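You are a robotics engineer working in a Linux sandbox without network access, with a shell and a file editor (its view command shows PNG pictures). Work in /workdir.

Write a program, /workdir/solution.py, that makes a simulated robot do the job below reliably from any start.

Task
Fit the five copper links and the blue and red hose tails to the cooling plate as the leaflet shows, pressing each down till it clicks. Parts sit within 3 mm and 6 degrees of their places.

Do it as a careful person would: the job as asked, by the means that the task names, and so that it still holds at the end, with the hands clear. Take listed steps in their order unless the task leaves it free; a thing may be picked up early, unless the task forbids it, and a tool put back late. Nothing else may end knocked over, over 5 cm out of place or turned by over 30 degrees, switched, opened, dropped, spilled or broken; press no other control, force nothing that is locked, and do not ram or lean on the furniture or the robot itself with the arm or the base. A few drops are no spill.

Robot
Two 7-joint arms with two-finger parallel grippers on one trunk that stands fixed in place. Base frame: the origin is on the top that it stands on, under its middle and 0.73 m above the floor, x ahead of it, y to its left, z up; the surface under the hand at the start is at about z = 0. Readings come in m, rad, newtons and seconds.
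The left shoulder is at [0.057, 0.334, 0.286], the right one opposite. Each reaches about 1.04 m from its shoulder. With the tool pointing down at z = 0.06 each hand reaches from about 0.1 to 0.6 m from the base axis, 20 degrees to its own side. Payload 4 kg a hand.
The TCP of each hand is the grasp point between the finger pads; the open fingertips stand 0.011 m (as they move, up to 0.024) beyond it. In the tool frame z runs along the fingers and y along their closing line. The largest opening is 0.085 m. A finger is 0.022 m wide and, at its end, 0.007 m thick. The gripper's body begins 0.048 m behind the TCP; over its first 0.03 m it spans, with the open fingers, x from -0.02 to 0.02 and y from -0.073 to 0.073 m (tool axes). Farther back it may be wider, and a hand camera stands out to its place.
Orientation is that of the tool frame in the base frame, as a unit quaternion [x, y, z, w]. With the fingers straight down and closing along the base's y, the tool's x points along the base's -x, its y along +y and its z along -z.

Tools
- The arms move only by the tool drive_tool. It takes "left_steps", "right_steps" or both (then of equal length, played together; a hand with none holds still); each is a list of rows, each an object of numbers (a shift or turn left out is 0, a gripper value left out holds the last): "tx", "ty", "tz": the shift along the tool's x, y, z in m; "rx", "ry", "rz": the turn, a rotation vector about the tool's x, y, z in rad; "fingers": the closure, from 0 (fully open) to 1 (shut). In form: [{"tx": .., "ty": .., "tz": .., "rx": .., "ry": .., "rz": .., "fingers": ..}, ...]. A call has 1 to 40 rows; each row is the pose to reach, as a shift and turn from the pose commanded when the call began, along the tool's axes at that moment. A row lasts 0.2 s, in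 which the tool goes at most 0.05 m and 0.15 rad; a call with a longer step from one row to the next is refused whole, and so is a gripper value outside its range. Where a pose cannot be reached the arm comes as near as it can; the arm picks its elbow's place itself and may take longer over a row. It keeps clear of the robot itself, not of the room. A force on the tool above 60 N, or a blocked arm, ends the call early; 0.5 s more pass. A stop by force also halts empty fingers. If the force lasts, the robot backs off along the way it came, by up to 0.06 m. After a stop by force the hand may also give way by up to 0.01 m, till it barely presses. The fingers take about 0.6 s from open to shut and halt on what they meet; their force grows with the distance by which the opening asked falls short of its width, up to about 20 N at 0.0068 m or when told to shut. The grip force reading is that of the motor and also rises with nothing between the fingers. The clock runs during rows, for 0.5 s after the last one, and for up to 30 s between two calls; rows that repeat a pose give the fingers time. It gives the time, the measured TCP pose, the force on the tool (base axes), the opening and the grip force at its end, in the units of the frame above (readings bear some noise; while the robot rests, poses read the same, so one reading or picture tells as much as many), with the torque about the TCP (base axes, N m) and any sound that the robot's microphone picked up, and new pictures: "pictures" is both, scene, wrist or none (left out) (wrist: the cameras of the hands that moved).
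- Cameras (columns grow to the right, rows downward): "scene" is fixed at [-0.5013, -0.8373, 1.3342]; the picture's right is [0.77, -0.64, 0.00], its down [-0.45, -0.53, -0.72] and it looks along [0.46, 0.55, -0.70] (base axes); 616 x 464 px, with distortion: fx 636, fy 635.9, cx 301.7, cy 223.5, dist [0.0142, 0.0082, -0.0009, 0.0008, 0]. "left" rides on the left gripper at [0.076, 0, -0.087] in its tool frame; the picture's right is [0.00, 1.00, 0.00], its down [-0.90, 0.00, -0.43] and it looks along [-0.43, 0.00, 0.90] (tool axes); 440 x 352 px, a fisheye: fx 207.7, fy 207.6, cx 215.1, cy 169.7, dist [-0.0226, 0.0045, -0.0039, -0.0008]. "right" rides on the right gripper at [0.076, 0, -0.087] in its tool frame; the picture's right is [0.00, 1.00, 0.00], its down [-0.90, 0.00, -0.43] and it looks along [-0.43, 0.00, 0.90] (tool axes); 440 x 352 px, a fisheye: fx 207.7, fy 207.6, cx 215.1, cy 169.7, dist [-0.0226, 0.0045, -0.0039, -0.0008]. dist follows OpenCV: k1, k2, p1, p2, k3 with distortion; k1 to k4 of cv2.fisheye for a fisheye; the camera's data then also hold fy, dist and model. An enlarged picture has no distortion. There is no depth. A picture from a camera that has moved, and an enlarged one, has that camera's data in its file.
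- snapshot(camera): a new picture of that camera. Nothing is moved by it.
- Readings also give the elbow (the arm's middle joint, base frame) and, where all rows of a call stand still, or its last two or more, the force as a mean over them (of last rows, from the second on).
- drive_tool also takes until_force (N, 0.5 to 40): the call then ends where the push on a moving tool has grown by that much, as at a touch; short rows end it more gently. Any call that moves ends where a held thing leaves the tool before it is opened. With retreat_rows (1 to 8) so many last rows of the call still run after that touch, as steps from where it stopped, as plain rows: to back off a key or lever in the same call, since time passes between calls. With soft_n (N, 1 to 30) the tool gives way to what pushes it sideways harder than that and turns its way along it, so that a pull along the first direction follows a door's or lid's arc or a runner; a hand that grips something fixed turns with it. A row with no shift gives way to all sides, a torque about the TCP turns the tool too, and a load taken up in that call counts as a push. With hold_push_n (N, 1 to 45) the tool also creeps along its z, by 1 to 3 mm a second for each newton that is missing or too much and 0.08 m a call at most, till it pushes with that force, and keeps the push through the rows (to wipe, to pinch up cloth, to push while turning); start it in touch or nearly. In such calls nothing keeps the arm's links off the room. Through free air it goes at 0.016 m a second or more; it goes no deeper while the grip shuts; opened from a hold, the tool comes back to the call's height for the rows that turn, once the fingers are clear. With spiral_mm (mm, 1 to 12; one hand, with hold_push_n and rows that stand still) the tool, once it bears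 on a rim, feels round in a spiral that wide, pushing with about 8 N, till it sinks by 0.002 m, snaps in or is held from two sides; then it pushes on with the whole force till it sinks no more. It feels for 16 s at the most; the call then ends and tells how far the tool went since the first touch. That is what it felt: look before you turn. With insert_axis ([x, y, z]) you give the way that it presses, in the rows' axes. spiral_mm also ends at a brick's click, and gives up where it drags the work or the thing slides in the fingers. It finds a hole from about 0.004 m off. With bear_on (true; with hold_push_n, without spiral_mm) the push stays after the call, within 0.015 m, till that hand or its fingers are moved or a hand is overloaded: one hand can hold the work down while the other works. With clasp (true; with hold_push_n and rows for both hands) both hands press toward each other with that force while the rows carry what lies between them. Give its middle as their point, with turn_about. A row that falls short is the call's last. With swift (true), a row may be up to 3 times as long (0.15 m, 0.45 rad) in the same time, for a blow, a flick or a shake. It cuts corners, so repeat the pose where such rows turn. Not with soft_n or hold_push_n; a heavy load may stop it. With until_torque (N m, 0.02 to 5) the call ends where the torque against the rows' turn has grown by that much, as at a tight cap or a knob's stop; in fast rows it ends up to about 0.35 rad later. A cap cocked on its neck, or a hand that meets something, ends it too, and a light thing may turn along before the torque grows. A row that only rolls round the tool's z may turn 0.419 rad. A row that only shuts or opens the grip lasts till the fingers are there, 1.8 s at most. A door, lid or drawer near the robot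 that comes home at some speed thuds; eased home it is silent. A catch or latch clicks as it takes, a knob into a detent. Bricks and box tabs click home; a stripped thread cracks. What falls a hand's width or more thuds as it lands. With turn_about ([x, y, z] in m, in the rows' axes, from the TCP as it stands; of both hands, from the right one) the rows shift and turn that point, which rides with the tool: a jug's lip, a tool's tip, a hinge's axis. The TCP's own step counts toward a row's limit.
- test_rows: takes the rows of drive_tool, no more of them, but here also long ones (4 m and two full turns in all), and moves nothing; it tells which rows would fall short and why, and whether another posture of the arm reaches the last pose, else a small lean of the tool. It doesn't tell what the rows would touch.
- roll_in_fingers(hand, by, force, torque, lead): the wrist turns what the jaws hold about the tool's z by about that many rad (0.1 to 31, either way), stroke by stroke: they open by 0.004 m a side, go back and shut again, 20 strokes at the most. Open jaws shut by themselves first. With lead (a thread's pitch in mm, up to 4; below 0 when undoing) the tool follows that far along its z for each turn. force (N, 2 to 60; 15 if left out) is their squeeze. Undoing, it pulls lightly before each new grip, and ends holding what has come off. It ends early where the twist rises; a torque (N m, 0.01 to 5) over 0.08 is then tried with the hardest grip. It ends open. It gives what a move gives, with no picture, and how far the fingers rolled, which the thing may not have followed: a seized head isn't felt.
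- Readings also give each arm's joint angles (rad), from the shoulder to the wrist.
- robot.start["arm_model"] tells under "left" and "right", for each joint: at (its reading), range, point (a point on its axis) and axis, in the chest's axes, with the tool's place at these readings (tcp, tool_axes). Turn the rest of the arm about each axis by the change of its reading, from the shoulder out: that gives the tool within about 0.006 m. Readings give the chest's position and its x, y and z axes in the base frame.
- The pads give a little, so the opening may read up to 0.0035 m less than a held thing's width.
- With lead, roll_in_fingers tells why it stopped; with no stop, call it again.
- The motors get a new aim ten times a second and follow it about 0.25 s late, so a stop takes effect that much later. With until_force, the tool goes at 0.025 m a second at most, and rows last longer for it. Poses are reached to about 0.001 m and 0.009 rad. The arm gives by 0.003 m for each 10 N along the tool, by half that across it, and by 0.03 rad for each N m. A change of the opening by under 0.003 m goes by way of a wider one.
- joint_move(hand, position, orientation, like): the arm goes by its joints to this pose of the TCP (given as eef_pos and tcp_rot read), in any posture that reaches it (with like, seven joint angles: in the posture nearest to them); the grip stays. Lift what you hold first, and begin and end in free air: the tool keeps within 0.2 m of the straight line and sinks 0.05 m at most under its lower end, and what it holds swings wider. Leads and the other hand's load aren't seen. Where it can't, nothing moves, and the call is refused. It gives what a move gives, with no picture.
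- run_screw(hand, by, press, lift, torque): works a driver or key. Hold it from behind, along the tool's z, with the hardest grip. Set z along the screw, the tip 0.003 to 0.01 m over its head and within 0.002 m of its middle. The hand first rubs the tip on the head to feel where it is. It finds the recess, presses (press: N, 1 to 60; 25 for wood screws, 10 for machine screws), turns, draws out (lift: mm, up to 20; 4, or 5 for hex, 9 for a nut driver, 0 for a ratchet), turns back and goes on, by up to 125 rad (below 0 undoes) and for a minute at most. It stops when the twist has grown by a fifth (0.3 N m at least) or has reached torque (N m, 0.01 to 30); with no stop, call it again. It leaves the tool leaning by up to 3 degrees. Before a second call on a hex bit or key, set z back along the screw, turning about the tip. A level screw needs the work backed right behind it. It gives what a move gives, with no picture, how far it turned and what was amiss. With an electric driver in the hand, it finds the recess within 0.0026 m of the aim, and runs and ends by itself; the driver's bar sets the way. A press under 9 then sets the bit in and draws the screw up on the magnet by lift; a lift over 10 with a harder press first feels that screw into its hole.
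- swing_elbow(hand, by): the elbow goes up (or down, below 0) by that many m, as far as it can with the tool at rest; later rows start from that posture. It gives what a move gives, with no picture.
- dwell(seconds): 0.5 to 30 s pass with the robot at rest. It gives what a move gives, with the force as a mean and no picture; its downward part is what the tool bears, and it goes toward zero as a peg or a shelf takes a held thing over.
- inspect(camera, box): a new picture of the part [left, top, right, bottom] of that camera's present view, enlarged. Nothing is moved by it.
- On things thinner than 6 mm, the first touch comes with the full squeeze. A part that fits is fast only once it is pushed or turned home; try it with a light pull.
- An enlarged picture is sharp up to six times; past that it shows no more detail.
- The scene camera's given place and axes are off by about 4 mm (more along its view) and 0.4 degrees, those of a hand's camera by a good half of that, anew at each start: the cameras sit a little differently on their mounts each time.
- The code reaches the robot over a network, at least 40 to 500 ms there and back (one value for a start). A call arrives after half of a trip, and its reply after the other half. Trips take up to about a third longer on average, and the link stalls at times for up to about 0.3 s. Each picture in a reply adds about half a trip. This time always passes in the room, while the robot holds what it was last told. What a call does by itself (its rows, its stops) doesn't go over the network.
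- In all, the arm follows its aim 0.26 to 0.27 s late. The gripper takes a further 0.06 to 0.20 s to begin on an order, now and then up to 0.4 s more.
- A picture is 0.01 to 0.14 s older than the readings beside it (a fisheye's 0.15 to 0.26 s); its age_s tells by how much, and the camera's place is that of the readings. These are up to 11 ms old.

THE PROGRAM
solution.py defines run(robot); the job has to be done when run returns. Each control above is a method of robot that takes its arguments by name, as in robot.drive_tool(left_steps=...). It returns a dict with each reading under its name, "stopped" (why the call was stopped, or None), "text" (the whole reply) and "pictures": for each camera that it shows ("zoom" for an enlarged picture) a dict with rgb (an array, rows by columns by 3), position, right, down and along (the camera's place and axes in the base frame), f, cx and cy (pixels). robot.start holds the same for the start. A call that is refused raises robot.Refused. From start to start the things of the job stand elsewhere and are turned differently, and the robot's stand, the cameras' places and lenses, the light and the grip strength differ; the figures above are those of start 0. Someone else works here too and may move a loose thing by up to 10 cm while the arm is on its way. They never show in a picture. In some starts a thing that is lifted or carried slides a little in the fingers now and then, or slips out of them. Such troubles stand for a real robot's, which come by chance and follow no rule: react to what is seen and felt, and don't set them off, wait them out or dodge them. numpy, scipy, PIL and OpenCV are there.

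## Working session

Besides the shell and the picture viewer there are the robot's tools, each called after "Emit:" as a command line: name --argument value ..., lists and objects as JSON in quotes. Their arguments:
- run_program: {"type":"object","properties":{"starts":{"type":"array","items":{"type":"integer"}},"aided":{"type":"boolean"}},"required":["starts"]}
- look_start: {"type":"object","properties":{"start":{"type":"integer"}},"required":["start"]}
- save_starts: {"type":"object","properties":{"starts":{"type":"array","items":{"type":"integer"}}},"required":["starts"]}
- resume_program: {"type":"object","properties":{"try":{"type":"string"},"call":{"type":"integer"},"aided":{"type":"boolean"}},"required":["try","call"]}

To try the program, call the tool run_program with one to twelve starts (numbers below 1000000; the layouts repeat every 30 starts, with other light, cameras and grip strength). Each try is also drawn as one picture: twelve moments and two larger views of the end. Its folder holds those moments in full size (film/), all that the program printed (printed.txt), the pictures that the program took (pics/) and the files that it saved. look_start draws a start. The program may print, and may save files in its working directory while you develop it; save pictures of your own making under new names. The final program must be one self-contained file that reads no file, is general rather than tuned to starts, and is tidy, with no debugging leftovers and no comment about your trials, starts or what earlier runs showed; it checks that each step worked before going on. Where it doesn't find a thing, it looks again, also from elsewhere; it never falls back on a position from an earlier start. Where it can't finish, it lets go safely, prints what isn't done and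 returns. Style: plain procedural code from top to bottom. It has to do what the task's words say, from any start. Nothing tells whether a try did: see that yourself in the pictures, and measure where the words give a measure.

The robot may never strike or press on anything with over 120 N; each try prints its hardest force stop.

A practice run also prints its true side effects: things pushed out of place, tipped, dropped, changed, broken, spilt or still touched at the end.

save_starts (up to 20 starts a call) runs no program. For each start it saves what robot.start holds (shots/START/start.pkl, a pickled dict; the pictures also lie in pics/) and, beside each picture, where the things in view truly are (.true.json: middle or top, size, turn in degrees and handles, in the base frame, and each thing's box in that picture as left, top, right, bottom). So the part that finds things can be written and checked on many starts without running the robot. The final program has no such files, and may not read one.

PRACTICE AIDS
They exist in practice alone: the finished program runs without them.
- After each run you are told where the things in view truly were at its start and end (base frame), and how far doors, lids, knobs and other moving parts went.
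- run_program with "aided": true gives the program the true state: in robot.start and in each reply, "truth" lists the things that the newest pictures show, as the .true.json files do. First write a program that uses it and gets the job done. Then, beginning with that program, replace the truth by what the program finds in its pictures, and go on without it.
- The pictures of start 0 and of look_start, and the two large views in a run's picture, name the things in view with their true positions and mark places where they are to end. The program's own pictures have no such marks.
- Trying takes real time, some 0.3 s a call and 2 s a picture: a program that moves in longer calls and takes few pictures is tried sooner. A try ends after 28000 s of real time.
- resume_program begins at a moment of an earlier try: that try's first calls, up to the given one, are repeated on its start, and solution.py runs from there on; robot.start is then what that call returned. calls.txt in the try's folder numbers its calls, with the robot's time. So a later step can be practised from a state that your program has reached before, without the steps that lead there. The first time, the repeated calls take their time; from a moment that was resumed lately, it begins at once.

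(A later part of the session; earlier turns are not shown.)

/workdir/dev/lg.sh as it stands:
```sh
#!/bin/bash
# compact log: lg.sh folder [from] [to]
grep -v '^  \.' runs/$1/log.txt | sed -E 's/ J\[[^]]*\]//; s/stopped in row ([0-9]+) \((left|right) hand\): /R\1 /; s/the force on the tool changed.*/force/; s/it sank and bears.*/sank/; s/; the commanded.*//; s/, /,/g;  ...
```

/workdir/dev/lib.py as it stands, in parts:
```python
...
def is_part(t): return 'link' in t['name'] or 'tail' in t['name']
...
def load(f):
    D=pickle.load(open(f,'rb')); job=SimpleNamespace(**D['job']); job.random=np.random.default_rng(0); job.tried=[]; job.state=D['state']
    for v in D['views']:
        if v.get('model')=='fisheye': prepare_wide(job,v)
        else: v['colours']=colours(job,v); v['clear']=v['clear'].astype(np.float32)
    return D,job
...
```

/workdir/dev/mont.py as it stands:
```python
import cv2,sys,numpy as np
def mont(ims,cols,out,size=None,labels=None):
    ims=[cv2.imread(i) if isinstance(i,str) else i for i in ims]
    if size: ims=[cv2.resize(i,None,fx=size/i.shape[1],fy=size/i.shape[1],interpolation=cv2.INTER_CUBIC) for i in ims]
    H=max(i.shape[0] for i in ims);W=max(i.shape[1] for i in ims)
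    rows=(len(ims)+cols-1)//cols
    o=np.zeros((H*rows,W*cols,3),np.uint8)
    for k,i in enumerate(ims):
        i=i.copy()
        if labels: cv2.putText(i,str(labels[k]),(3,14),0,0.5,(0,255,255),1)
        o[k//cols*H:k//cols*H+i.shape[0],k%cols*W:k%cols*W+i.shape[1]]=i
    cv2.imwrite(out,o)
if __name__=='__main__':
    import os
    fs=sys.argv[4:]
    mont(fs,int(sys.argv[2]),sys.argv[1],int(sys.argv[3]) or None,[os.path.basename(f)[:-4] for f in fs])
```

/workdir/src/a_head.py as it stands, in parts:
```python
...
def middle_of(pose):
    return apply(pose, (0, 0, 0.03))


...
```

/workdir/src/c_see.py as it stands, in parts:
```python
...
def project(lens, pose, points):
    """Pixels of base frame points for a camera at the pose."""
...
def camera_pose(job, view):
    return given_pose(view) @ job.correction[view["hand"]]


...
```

View /workdir/pics/m1.png

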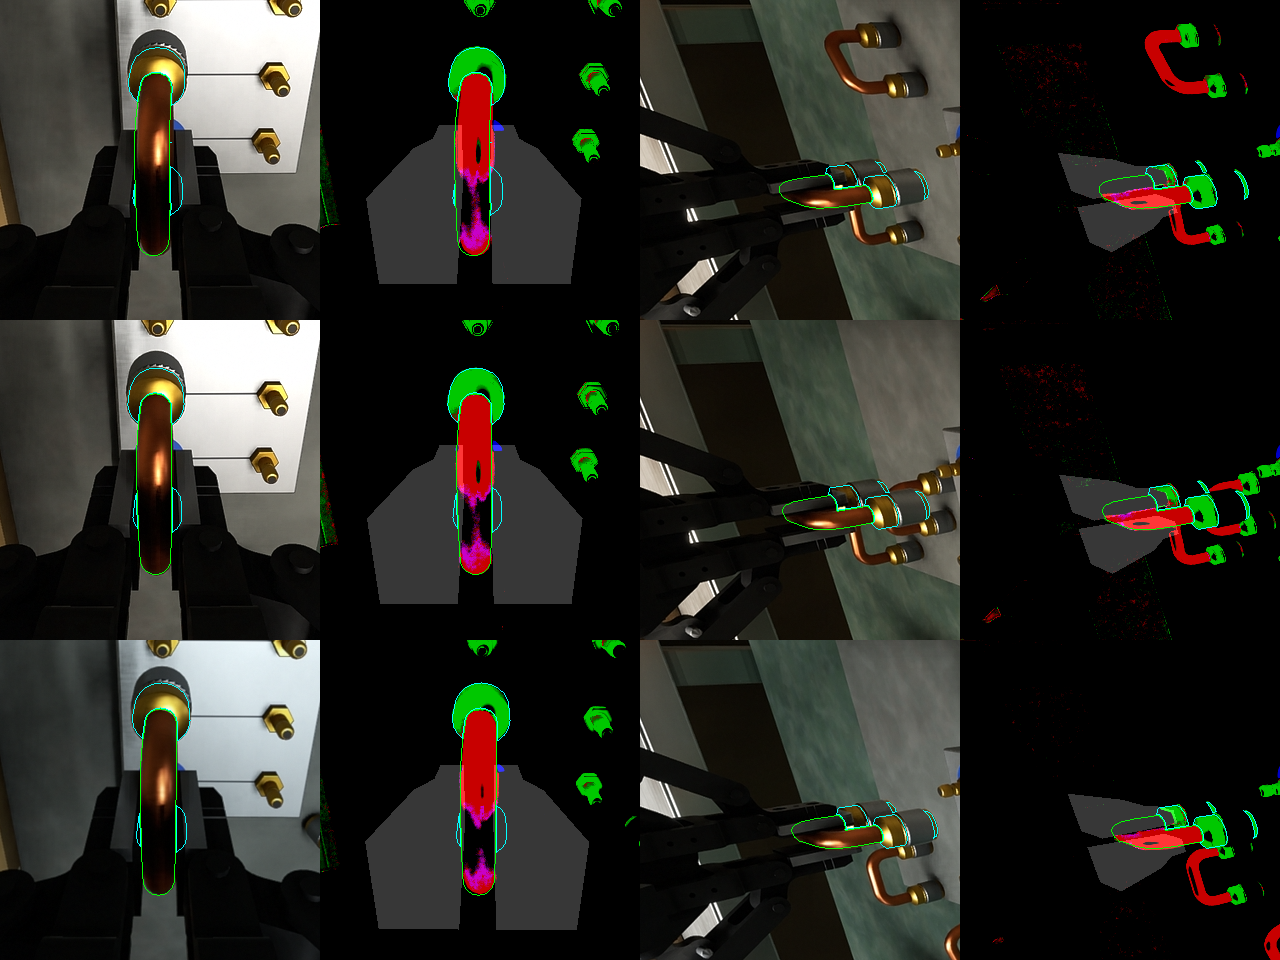

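```bash
cd /workdir && dev/lg.sh 013_start3 | grep -v -E "^ held|snap|force$" | cut -c1-150 | head -90
```

```text
SURVEY 49 t111 plate [312.7,-44.9,48.1] 0.0 [15.    0.19] false []
    l[422,-353,41]T0m0.98 l[183,219,29]T0m0.97 l[205,-345,37]T15m0.97 l[436,96,42]T0m0.97 l[477,241,36]T15m0.96 b[445,-237,41]T0m0.94 r[183,-220,29]T0
PLAN 49 t111 link [436,96,42] T0 left seat [347,1,54] cost 0.1 slant 0 lean 0 tw 0.1/-0.7 open 0.029
 before 53 link [0.97] shift [-0.9,-0.6,-0.2] turn [-0.4,1.3,0.1] | [-0.3,0.6,-1] yaw 0.5 tilt 1.3/0
  ! 57 t140 drive l n19  p[434.3,96,183.3] w0.0001 F[-0.7,0.7,0.1]  R7 the held thing left the tool
lost
SURVEY 86 t191 plate [312.7,-44.9,48.1] 0.0 [15.    0.19] false []
    l[422,-353,41]T0m0.98 l[183,219,30]T0m0.98 l[206,-345,37]T16m0.97 l[478,243,35]T14m0.95 l[457,82,65]T86m0.79 b[445,-237,41]T0m0.93 r[182,-221,29]T
PLAN 86 t191 link [422,-353,41] T0 right seat [347,1,54] cost 0.1 slant 0 lean 0 tw 0.3/0.7 open 0.029
 before 90 link [0.99] shift [-1,-0.4,-0.3] turn [-0.2,0.5,0] | [-0.1,0.2,-1.6] yaw 0.2 tilt 0.6/0
seated
PLAN 102 t234 link [183,219,30] T0 right seat [347,-91,54] cost 0.4 slant 0 lean 0 tw -0.4/0.9 open 0.029
 before 107 link [0.99] shift [-1.3,0.4,-0.6] turn [0.1,0.5,0.7] | [-0.6,0.1,-1.1] yaw 0.2 tilt 0.5/0
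seated
PLAN 119 t266 blue [445,-237,41] T0 right seat [347,70,54] cost 0.0 slant 0 lean 0 tw 0.0/0.1 open 0.030
 before 124 blue [0.91] shift [-1.3,0.1,0.4] turn [0.3,3.8,-0.2] | [-0.3,0.2,-0.2] yaw 0.0 tilt 3.8/0
  ! 128 t284 drive r n20  p[439.9,-226.8,186.3] w0.0 F[-0.2,1.7,0.6]  R8 the held thing left the tool
lost
SURVEY 158 t335 plate [312.7,-44.9,48.1] 0.0 [15.    0.19] false [0.63]
    l[435,98,41]T0m0.97 l[206,-345,37]T17m0.97 l[478,243,36]T16m0.96 b[414,-202,20]T94m0.97 r[183,-221,29]T0m0.92
PLAN 158 t335 blue [414,-202,20] T94 left lie [369,-306,22] cost 3.4 slant 65 lean 29 tw 0.2/0.1 open 0.040
 before 163 blue [0.95] shift [0.4,0.3,-0.6] turn [-0.9,0.4,-0] | [0.1,-0.1,-0.8] yaw 0.0 tilt 93.4/92
set down
PLAN 183 t408 blue [354,-279,20] T92 right stand [360,-310,11] cost 3.4 slant 65 lean 27 tw 1.5/2.0 open 0.040
 before 189 blue [0.99] shift [-0.9,-0.4,-0.4] turn [-0.7,0.1,0] | [-0.4,-0.1,-0.4] yaw 0.0 tilt 92.3/92
set down
PLAN 210 t486 blue [360,-308,41] T0 right seat [347,70,54] cost 0.0 slant 0 lean 0 tw -0.1/0.1 open 0.030
  ! 212 joint_move right REFUSED it found no way there; nothing moved
PLAN 213 t489 blue [360,-308,41] T0 right seat [347,70,54] cost 0.1 slant 0 lean 0 tw -0.1/1.1 open 0.030
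 before 217 blue [0.98] shift [-0.3,-0.6,0.1] turn [-0.7,1.4,-0.4] | [0.2,0.3,-0.6] yaw 0.0 tilt 1.5/0
  ! 221 t510 drive r n22  p[357.1,-293.2,185.5] w0.0 F[0.3,-0.9,0.8]  R9 the held thing left the tool
lost
SURVEY 251 t561 plate [312.7,-44.9,48.1] 0.0 [15.    0.19] false [0.57]
    l[434,98,41]T0m0.96 l[206,-345,37]T15m0.95 l[478,243,36]T17m0.95 b[367,-260,19]T92m0.95 r[182,-220,28]T0m0.87
PLAN 251 t561 blue [367,-260,19] T92 right stand [360,-290,11] cost 7.0 slant 65 lean 27 tw 0.8/2.0 open 0.040
 before 255 blue [0.98] shift [-0.9,-1.8,-1.3] turn [-0.7,0,0.4] | [-0.7,-0.3,-0.3] yaw 0.0 tilt 93.1/92
  ! 259 t590 drive r n22  p[361.7,-276.9,150.9] w0.0 F[-0.1,-0.3,0.3] thud R11 the held thing left the tool
lost
SURVEY 289 t641 plate [312.7,-44.9,48.1] 0.0 [15.    0.19] false [0.55]
    l[203,-348,35]T16m0.97 l[478,243,36]T16m0.96 l[434,97,41]T0m0.96 b[355,-259,18]T91m0.97 r[182,-220,29]T0m0.91
PLAN 289 t641 blue [355,-259,18] T91 right lie [322,-290,22] cost 3.4 slant 80 lean 11 tw 1.0/-0.1 open 0.040
 before 293 blue [0.97] shift [-0.3,-1.2,-1.7] turn [-1,-0.2,-0.1] | [-0.5,-0.9,-1.1] yaw 0.0 tilt 92.5/92
set down
PLAN 304 t687 blue [353,-290,21] T92 right stand [320,190,11] cost 2.9 slant 57 lean 35 tw -0.1/-1.6 open 0.040
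 before 309 blue [0.95] shift [-0.1,-0.3,-0.3] turn [-1,0.1,-0.4] | [-0.3,-0.4,0.3] yaw 0.0 tilt 92.7/92
set down
PLAN 330 t748 blue [318,190,41] T0 left seat [347,70,54] cost 0.0 slant 0 lean 0 tw -0.0/-0.0 open 0.030
 before 336 blue [0.97] shift [-0.7,0.2,0.1] turn [-0.2,-0.3,0.1] | [-0.3,0.5,-0.3] yaw 0.0 tilt 0.4/0
  ! 340 t778 drive l n15  p[348.7,70.1,184.7] w0.0001 F[1.4,0.2,0.8] thud R15 the held thing left the tool
lost
SURVEY 369 t827 plate [312.7,-44.9,48.1] 0.0 [15.    0.19] false [0.64,0.58,0.65]
    l[204,-348,36]T16m0.98 l[435,98,41]T0m0.97 l[478,243,35]T16m0.97 b[360,142,19]T93m0.95 r[182,-221,29]T0m0.90
PLAN 369 t827 blue [360,142,19] T93 right stand [300,230,11] cost 6.2 slant 57 lean 36 tw 0.9/-0.2 open 0.040
 before 373 blue [0.99] shift [-1.1,-1.3,-0.8] turn [0.1,-0.7,0.1] | [-0.3,0,-0.1] yaw 0.0 tilt 93.0/92
set down
PLAN 384 t873 blue [300,230,43] T0 left seat [347,70,54] cost 0.8 slant 15 lean 15 tw -0.1/-0.2 open 0.030
 before 390 blue [0.97] shift [0.1,-0.9,-0.2] turn [-0.4,-0.2,-0] | [0.5,-0,1] yaw 0.0 tilt 0.4/0
seated
PLAN 402 t913 red [182,-221,29] T0 left seat [347,-160,54] cost 0.7 slant 0 lean 0 tw 0.0/0.0 open 0.030
 before 407 red [0.98] shift [-0.2,-0.7,0.1] turn [-0.1,-0.5,0.1] | [-0.3,0.2,-0.5] yaw 0.0 tilt 0.5/0
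seated
PLAN 419 t943 link [435,98,41] T0 left seat [279,47,54] cost 0.1 slant 0 lean 0 tw 0.0/-0.6 open 0.029
 before 424 link [0.97] shift [-0.9,-0.4,-0.1] turn [-0.2,1.5,0.1] | [-0.1,0.8,-1.6] yaw 0.3 tilt 1.5/0
seated
PLAN 436 t973 link [204,-348,36] T16 left seat [279,-45,54] cost 1.7 slant 0 lean 16 tw 1.0/-0.5 open 0.029
  ! 438 joint_move left REFUSED it found no way there; nothing moved
  ! 439 test l 'left hand would fall short: row 3,4,5 (row 3: the arm would meet the other arm; short by 0.055 m and 0.157 rad; no clear posture reach
PLAN 439 t976 link [478,243,35] T16 left seat [279,-45,54] cost 2.6 slant 28 lean 15 tw -0.0/-0.8 open 0.029
 before 443 link [0.91] shift [-1,-1.5,0.5] turn [-0.7,0.7,-0] | [-0.2,-0,-1.6] yaw -0.4 tilt 17.3/16
  ! 447 t990 drive l n22  p[476.8,233,186] w0.0001 F[0.2,0,0.1]  R9 the held thing left the tool
lost
SURVEY 476 t1037 plate [312.7,-44.9,48.1] 0.0 [15.    0.19] false []
    l[472,191,28]T60m0.97 l[204,-348,37]T15m0.97
PLAN 476 t1037 link [204,-348,37] T15 left seat [279,-45,54] cost 4.0 slant 28 lean 28 tw -2.4/-0.2 open 0.029
 before 481 link [0.98] shift [0.1,1.2,-0.3] turn [-1.7,0.5,-1] | [-0.8,-0.7,-0.5] yaw -0.4 tilt 16.3/16
SURVEY 514 t1126 plate [312.7,-44.9,48.1] 0.0 [15.    0.19] false [0.65,0.64]
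    l[473,191,27]T60m0.97 l[204,-348,37]T17m0.97
PLAN 514 t1126 link [204,-348,37] T17 left seat [279,-45,54] cost 4.1 slant 28 lean 28 tw 0.7/-0.8 open 0.029
 before 519 link [0.98] shift [0,-0.2,-0.4] turn [1.5,1.6,-1.4] | [-0.3,-0.7,-0.9] yaw 0.6 tilt 15.9/16
seated
PLAN none
SURVEY 560 t1228 plate [312.7,-44.9,48.1] 0.0 [15.    0.19] false [0.7]
    l[473,191,27]T60m0.97
PLAN none
SURVEY 588 t1293 plate [312.7,-44.9,48.1] 0.0 [15.    0.19] false []
    l[473,191,27]T61m0.97
PLAN none
SURVEY 616 t1355 plate [312.7,-44.9,48.1] 0.0 [15.    0.19] false [0.66]
    l[473,191,27]T60m0.97
PLAN none
```

```bash
cd /workdir && for s in 1 2 28 6; do echo "== $s"; dev/lg.sh 013_start$s | grep -E "^PLAN|left the tool|REFUSED|^seated|^set down|^lost|short" | sed -E 's/^PLAN [0-9]+ t[0-9]+ /\n/; s/ tw .*//; s/ +! [0-9]+ t[0-9]+ drive . n[0-9]+ +p(\[[^]]*\]).*\](.*) the held.*/DROP\2/; s/ +! [0-9]+ (joint_move).*/NOWAY/; s/ +! [0-9]+ test.*/SHORT/' | tr '\n' ' ' | sed 's/  /\n/g' | cut -c1-130; done; python3 - <<'E'
exec(open('dev/lib.py').read())
D,job=load('runs/013_start3/616_survey.pkl')
p=job.loose[0]; print(p.pose)
ims=[]
for v in sorted(D['views'],key=lambda v:norm(v['position']-middle_of(p.pose)))[:3]:
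    px=project(v,camera_pose(job,v),middle_of(p.pose)).astype(int)
    ims.append(cv2.resize(v['rgb'][max(px[1]-45,0):px[1]+45,max(px[0]-45,0):px[0]+45,::-1],(400,400),interpolation=cv2.INTER_CUBIC))
mont(ims,3,'pics/m1.png',size=300)
E
```

```text
== 1
 link [426,-319,42] T0 right seat [347,51,54] cost 0.1 slant 0 lean 0 DROP
R8 lost
link [423,-313,41] T0 right seat [347,51,54] cost 0.1 slant 0 lean 0 seated
link [426,313,41] T0 left seat [347,-41,54] cost 0.2 slant 0 lean 0 seated
blue [196,-206,30] T0 left seat [347,120,54] cost 0.2 slant 0 lean 0 seated
red [426,-7,41] T0 left seat [347,-110,54] cost 0.0 slant 0 lean 0 seated
link [204,65,37] T15 right seat [279,97,54] cost 0.2 slant 0 lean 15 seated
link [330,317,41] T0 left seat [279,5,54] cost 0.7 slant 0 lean 0 DROP thud R13 lost
link [325,299,42] T0 left seat [279,5,54] cost 0.7 slant 0 lean 0 DROP
R8 lost
link [324,304,42] T0 left seat [279,5,54] cost 0.8 slant 0 lean 0 seated
link [174,304,9] T98 right lie [291,255,24] cost 3.5 slant 115 lean 17 SHORT SHORT
link [174,304,9] T98 right lie [315,-239,24] cost 6.7 slant 115 lean 17 set down
link [291,-224,28] T98 left stand [380,-270,12] cost 3.7 slant 57 lean 41 SHORT
link [291,-224,28] T98 left stand [320,250,12] cost 5.1 slant 57 lean 41 set down
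link [321,250,38] T0 left seat [279,-87,54] cost 0.4 slant 0 lean 0
link [326,237,41] T0 right seat [279,-87,54] cost 1.2 slant 0 lean 0
link [326,237,41] T0 left seat [279,-87,54] cost 1.7 slant 0 lean 0 seated 
== 2
 link [386,187,42] T0 left seat [346,51,54] cost 0.1 slant 0 lean 0 seated
link [186,-126,30] T0 left seat [347,-41,54] cost 0.2 slant 0 lean 0 seated
blue [408,-2,41] T0 left seat [346,120,54] cost 0.1 slant 0 lean 0 seated
red [423,-138,41] T0 right seat [347,-110,54] cost 0.1 slant 0 lean 0 seated
link [453,-197,41] T0 right seat [278,97,54] cost 0.2 slant 0 lean 0 seated
link [197,185,37] T13 right seat [278,5,54] cost 0.3 slant 0 lean 13 seated
link [246,290,41] T0 right seat [279,-87,54] cost 1.5 slant 0 lean 0 seated 
== 28
 link [440,-228,42] T0 right seat [347,-49,54] cost 0.1 slant 0 lean 0 seated
link [239,210,42] T0 right seat [347,-141,54] cost 0.6 slant 0 lean 0 seated
red [164,-272,31] T0 left stand [300,150,11] cost 1.8 slant 0 lean 0 set down
blue [169,-305,9] T90 left lie [349,-346,22] cost 6.6 slant 80 lean 10 NOWAY SHORT
blue [169,-305,9] T90 left lie [349,-346,22] cost 10.6 slant 80 lean 10 NOWAY SHORT
link [217,-348,37] T14 right stand [300,-350,11] cost 2.3 slant 42 lean 28 set down
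blue [169,-305,9] T90 left lie [389,206,22] cost 13.5 slant 98 lean 8 set down
blue [375,179,20] T92 left stand [380,190,11] cost 3.6 slant 65 lean 27 set down
blue [380,190,43] T0 left seat [347,20,54] cost 0.0 slant 0 lean 0 seated
red [300,149,42] T0 right seat [347,-210,54] cost 0.0 slant 0 lean 0 seated
link [300,-350,43] T0 right seat [279,-3,54] cost 0.8 slant 15 lean 15 seated
link [227,-167,43] T0 left seat [279,-95,54] cost 1.1 slant 15 lean 15 seated
link [167,91,8] T98 right lie [309,165,24] cost 2.6 slant 98 lean 1 set down
link [295,140,20] T98 left stand [380,170,11] cost 3.4 slant 65 lean 33 set down
link [380,170,41] T0 left seat [279,-187,54] cost 0.5 slant 0 lean 0 seated 
== 6
 link [406,278,42] T0 left seat [347,1,54] cost 0.1 slant 0 lean 0 DROP thud R16 lost
link [388,173,42] T0 left seat [347,1,54] cost 0.1 slant 0 lean 0 seated
link [388,-419,37] T15 right seat [347,-91,54] cost 0.3 slant 0 lean 15 DROP thud R20 lost
link [184,133,37] T13 right seat [347,-91,54] cost 0.3 slant 0 lean 13 DROP
R9 lost
link [274,-356,42] T0 right seat [347,-91,54] cost 1.2 slant 15 lean 15 seated
blue [193,-27,30] T0 right seat [347,70,54] cost 0.0 slant 0 lean 0 seated
red [173,-138,8] T91 left stand [300,190,12] cost 4.9 slant 65 lean 26 set down
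red [300,189,43] T0 right seat [347,-160,54] cost 0.5 slant 0 lean 0 seated
link [405,-97,42] T0 right seat [279,47,54] cost 1.6 slant 15 lean 15 seated
link [120,81,8] T98 right lie [282,190,24] cost 3.1 slant 98 lean 0 set down
link [313,191,21] T98 left stand [300,190,12] cost 2.6 slant 57 lean 41 set down
link [300,190,42] T0 left seat [279,-45,54] cost 0.3 slant 0 lean 0 seated PLAN none
link [518,327,29] T103 left stand [360,230,12] cost 3.4 slant 42 lean 61 PLAN none
link [353,-173,67] T59 right seat [279,-137,54] cost 3.0 slant 28 lean 37 PLAN none PLAN none 
[[ 0.9161  0.0725  0.3944  0.4609]
 [ 0.2895  0.561  -0.7755  0.2139]
 [-0.2775  0.8247  0.4929  0.0122]
 [ 0.      0.      0.      1.    ]]
```

View /workdir/pics/m1.png

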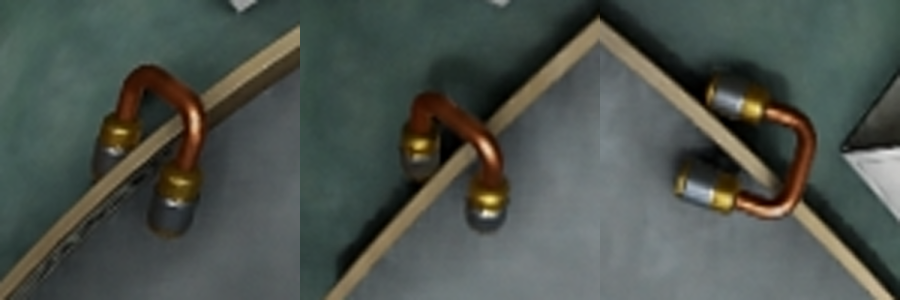

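```bash
cd /workdir
echo S3; grep -E '^  [.!] (48[1-6]) ' runs/013_start3/log.txt | sed -E 's/ J\[[^]]*\]//' | cut -c1-130; echo S1;  dev/lg.sh 013_start1 | tail -42 | grep -v -E "^ held.*\[0.[0-6]" | cut -c1-150 | head -32; echo S6; dev/lg.sh 013_start6 | tail -32 | cut -c1-150
```

```text
S3
  . 482 t1067 drive l n6  p[196.1, -324.0, 108.3] w0.0298 F[0.9, -0.4, -1.9]  
  . 483 t1070 drive l n11 {'until_force': 5} p[196.7, -344.9, 64.5] w0.0298 F[-0.1, -0.2, -0.3]  
  . 484 t1071 drive l n3  p[196.6, -344.8, 64.6] w0.0134 F[-0.2, -0.2, -0.1]  
  . 485 t1073 drive l n3  p[196.6, -344.8, 64.5] w0.0294 F[-0.6, 0.4, 0.2]  
  . 486 t1075 drive l n7  p[196.5, -318.6, 118.9] w0.0294 F[0.2, 0.1, 2.0]  
S1
    l[325,299,42]T0m0.97 l[174,304,9]T97m0.96
PLAN 213 t458 link [325,299,42] T0 left seat [279,5,54] cost 0.7 slant 0 lean 0 tw -1.5/-0.6 open 0.029
 before 218 link [0.98] shift [1.4,-0.1,-0.8] turn [-0.4,1.7,-0.3] | [0,-0.2,-1.6] yaw 0.3 tilt 1.8/0
  ! 222 t490 drive l n20  p[324.6,296.1,189] w0.0003 F[0.4,-0.9,-0.1]  R8 the held thing left the tool
lost
SURVEY 251 t536 plate [312.9,5,48.6] -0.0 [16.    0.21] false [0.59,0.58]
    l[324,304,42]T0m0.97 l[174,304,9]T98m0.92
PLAN 251 t536 link [324,304,42] T0 left seat [279,5,54] cost 0.8 slant 0 lean 0 tw -1.6/-0.6 open 0.029
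 before 256 link [0.98] shift [1.2,-0.2,-0.9] turn [-0.4,1.7,0.3] | [0.4,-0.8,-1.4] yaw -0.0 tilt 1.7/0
  ! 265 t578 drive l n5 {'hp': 10} p[279.2,4.7,111.3] w0.0098 F[-1.5,-0.1,-0.7] snap R5 sank
 seat off [0.7,-0.3,0.7] [-0,-0.4,-0] snap : [-0.0005,0.0004,-0.0009]
  ! 266 t579 drive l n8 {'uf': 4} p[279.2,4.7,111.3] w0.0098 F[-0.6,-1.1,-0.5]  R3 force
seated
PLAN 268 t582 link [174,304,9] T98 right lie [291,255,24] cost 3.5 slant 115 lean 17 tw 0.4/-0.2 open 0.040
  ! 272 test r 'right hand would fall short: row 3 (row 3: the arm would meet the other arm; short by 0.055 m and 0.0 rad; another posture of the arm 
  ! 273 test r 'right hand would fall short: row 3 (row 3: the arm would meet the other arm; short by 0.055 m and 0.0 rad; no clear posture reaches th
PLAN 273 t597 link [174,304,9] T98 right lie [315,-239,24] cost 6.7 slant 115 lean 17 tw -2.7/-0.6 open 0.040
 before 277 link [0.93] shift [0.4,-0.3,-0.1] turn [-0.6,-0.1,-0.8] | [0.6,-0.5,0.2] yaw 0.1 tilt 97.6/98
 held 284 link [0.78 0.96] shift [-0,1.8,-0.3] turn [-2.5,-0.1,1.1] | [-0.1,-0.4,1.6] yaw 0.0 tilt 95.5/98
  ! 286 t631 drive r n20 {'uf': 2.5} p[297,-254.8,48.3] w0.0188 F[0.3,-0.3,-2.2]  R8 force
set down
PLAN 288 t636 link [291,-224,28] T98 left stand [380,-270,12] cost 3.7 slant 57 lean 41 tw -2.2/0.8 open 0.040
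  ! 292 test l 'left hand would fall short: row 10,11 (row 10: joint 7 at its end (1 is at the shoulder); short by 0.002 m and 0.908 rad; another post
PLAN 293 t650 link [291,-224,28] T98 left stand [320,250,12] cost 5.1 slant 57 lean 41 tw -2.2/-2.2 open 0.040
 before 297 link [0.99] shift [-1,5.8,1] turn [1.5,1.1,0.3] | [-1.2,-0.4,0.8] yaw -0.2 tilt 96.8/98
set down
PLAN 308 t683 link [321,250,38] T0 left seat [279,-87,54] cost 0.4 slant 0 lean 0 tw 0.3/-0.5 open 0.029
 before 313 link [0.73] shift [1.2,-5.2,-1.5] turn [4.9,0.2,5.6] | [-3.8,8.5,-6.2] yaw -21.7 tilt 4.9/0
  ! 315 t703 drive l n11 {'uf': 5} p[324.1,244.9,94.6] w0.0289 F[0.8,0.3,0.2]  R6 force
SURVEY 345 t756 plate [312.9,5,48.6] -0.0 [16.    0.21] false []
    l[326,237,41]T0m0.96
PLAN 345 t756 link [326,237,41] T0 right seat [279,-87,54] cost 1.2 slant 0 lean 0 tw -0.7/0.7 open 0.029
S6
  ! 290 t703 drive r n18 {'uf': 2.5} p[296.9,167.6,40.9] w0.019 F[-0.5,0,-1.8]  R13 force
set down
PLAN 292 t706 link [313,191,21] T98 left stand [300,190,12] cost 2.6 slant 57 lean 41 tw 0.3/-2.0 open 0.040
 before 298 link [0.94] shift [0.1,0.4,-0.4] turn [0.3,-0.1,0.3] | [-0.2,-0.2,0.2] yaw 0.2 tilt 97.8/98
 held 305 link [0.94 0.89] shift [-0.2,1.7,-0.3] turn [0.3,-0.4,0] | [0.6,-0.5,0.2] yaw -0.1 tilt 0.4/0
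  ! 307 t747 drive l n18 {'uf': 2.5} p[322.6,210.6,39.2] w0.0189 F[0,-0.2,-0.4]  R13 force
set down
PLAN 309 t751 link [300,190,42] T0 left seat [279,-45,54] cost 0.3 slant 0 lean 0 tw 0.5/-0.5 open 0.029
 before 314 link [0.99] shift [-0.1,0.8,-0.2] turn [0.1,0.8,0.5] | [0.6,0.3,-0.5] yaw 0.3 tilt 0.8/0
 held 321 link [0.8  0.96] shift [-0.2,0.4,1.5] turn [0.7,-0.5,0.1] | [-0.1,-0.1,0.6] yaw -0.0 tilt 1.1/1
  ! 324 t786 drive l n5 {'hp': 10} p[279.2,-45.5,112.3] w0.0096 F[0.4,-0.4,-0.7] snap R5 sank
 seat off [0.4,-0.2,1.3] [0,-0.3,0] snap : [-0.0006,0.0003,-0.0009]
  ! 325 t787 drive l n8 {'uf': 4} p[279.2,-45.5,112.3] w0.0096 F[-1.9,0.2,-0.2]  R3 force
seated
PLAN none
SURVEY 355 t844 plate [313.1,-44.8,48.3] -0.0 [16.    0.24] false []
    l[518,327,29]T103m0.72
PLAN 355 t844 link [518,327,29] T103 left stand [360,230,12] cost 3.4 slant 42 lean 61 tw -1.6/-0.4 open 0.029
 before 360 link [0.63] shift [-1.6,3.1,-0.1] turn [-0.6,1.3,3.2] | [173.6,327.1,-56.5] yaw 31.3 tilt 101.7/0
SURVEY 388 t920 plate [313.1,-44.8,48.3] -0.0 [16.    0.24] false [0.57]
    
PLAN none
SURVEY 416 t982 plate [313.1,-44.8,48.3] -0.0 [16.    0.24] false [0.58,0.59,0.57]
    l[353,-173,67]T59m0.72
PLAN 416 t982 link [353,-173,67] T59 right seat [279,-137,54] cost 3.0 slant 28 lean 37 tw 1.6/0.6 open 0.029
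 before 420 link [0.52] shift [-4.2,-1.6,2.8] turn [1.3,-0.5,-1.2] | [15.8,43.6,21.9] yaw -26.0 tilt 60.0/175
SURVEY 449 t1057 plate [313.1,-44.8,48.3] -0.0 [16.    0.24] false [0.56,0.56,0.63,0.63,0.6]
    l[536,530,30]T121m0.70
PLAN none
SURVEY 477 t1122 plate [313.1,-44.8,48.3] -0.0 [16.    0.24] false [0.6,0.57]
    l[537,529,28]T126m0.69
PLAN none
```

```bash
cd /workdir && for s in 1 2 3 4 6 28; do d=runs/013_start$s; echo $s $(stat -c '%y' $d/solution.py $d/printed.txt $d/film.png $(ls $d/*.pkl | head -1) | cut -c12-19); done; nproc; free -m | head -2; ps aux --sort=-%cpu | head -4 | cut -c1-150; du -sh runs; df -h /workdir | tail -1
```

```text
1 17:28:35 17:48:10 00:00:00 17:31:48
2 17:27:59 17:39:08 00:00:00 17:31:35
3 17:28:02 18:03:33 00:00:00 17:31:24
4 17:28:02 18:37:06 00:00:00 17:31:30
6 17:28:01 17:56:45 00:00:00 17:31:38
28 17:28:33 17:47:35 00:00:00 17:31:49
2
               total        used        free      shared  buff/cache   available
Mem:            3991         258        3835          13          42        3733
USER       PID %CPU %MEM    VSZ   RSS TTY      STAT START   TIME COMMAND
root         1  0.5  0.3  67648 13092 ?        S<Ll 15:49   0:59 /process_api --firecracker-init --addr 0.0.0.0:2024 --max-ws-buffer-size 32768 --bloc
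root        41  0.1  0.0      0     0 ?        SN   15:49   0:17 [khugepaged]
1.1G	runs
/dev/vda        252G  2.6G   79G   4% /
```

```bash
cd /workdir && python3 - <<'E'
exec(open('dev/lib.py').read())
D,job=load('runs/013_start6/416_survey.pkl')
t=[t for t in D['truth'] if is_part(t) and t['centre'][2]<.07]; print(t)
c=np.array([0.339,-0.221,0.043])
ims=[]
for v in sorted(D['views'],key=lambda v:norm(v['position']-c))[:4]:
    px=project(v,camera_pose(job,v),c).astype(int)
    ims.append(cv2.resize(v['rgb'][max(px[1]-45,0):px[1]+45,max(px[0]-45,0):px[0]+45,::-1],(400,400),interpolation=cv2.INTER_CUBIC))
mont(ims,4,'pics/m1.png',size=260)
E
```

```text
[{'name': 'copper link', 'centre': [0.339, -0.221, 0.043], 'size': [0.065, 0.019, 0.059], 'yaw': 94.0, 'tilt': 175, 'foot_top_z': [0.011, 0.075]}]
```

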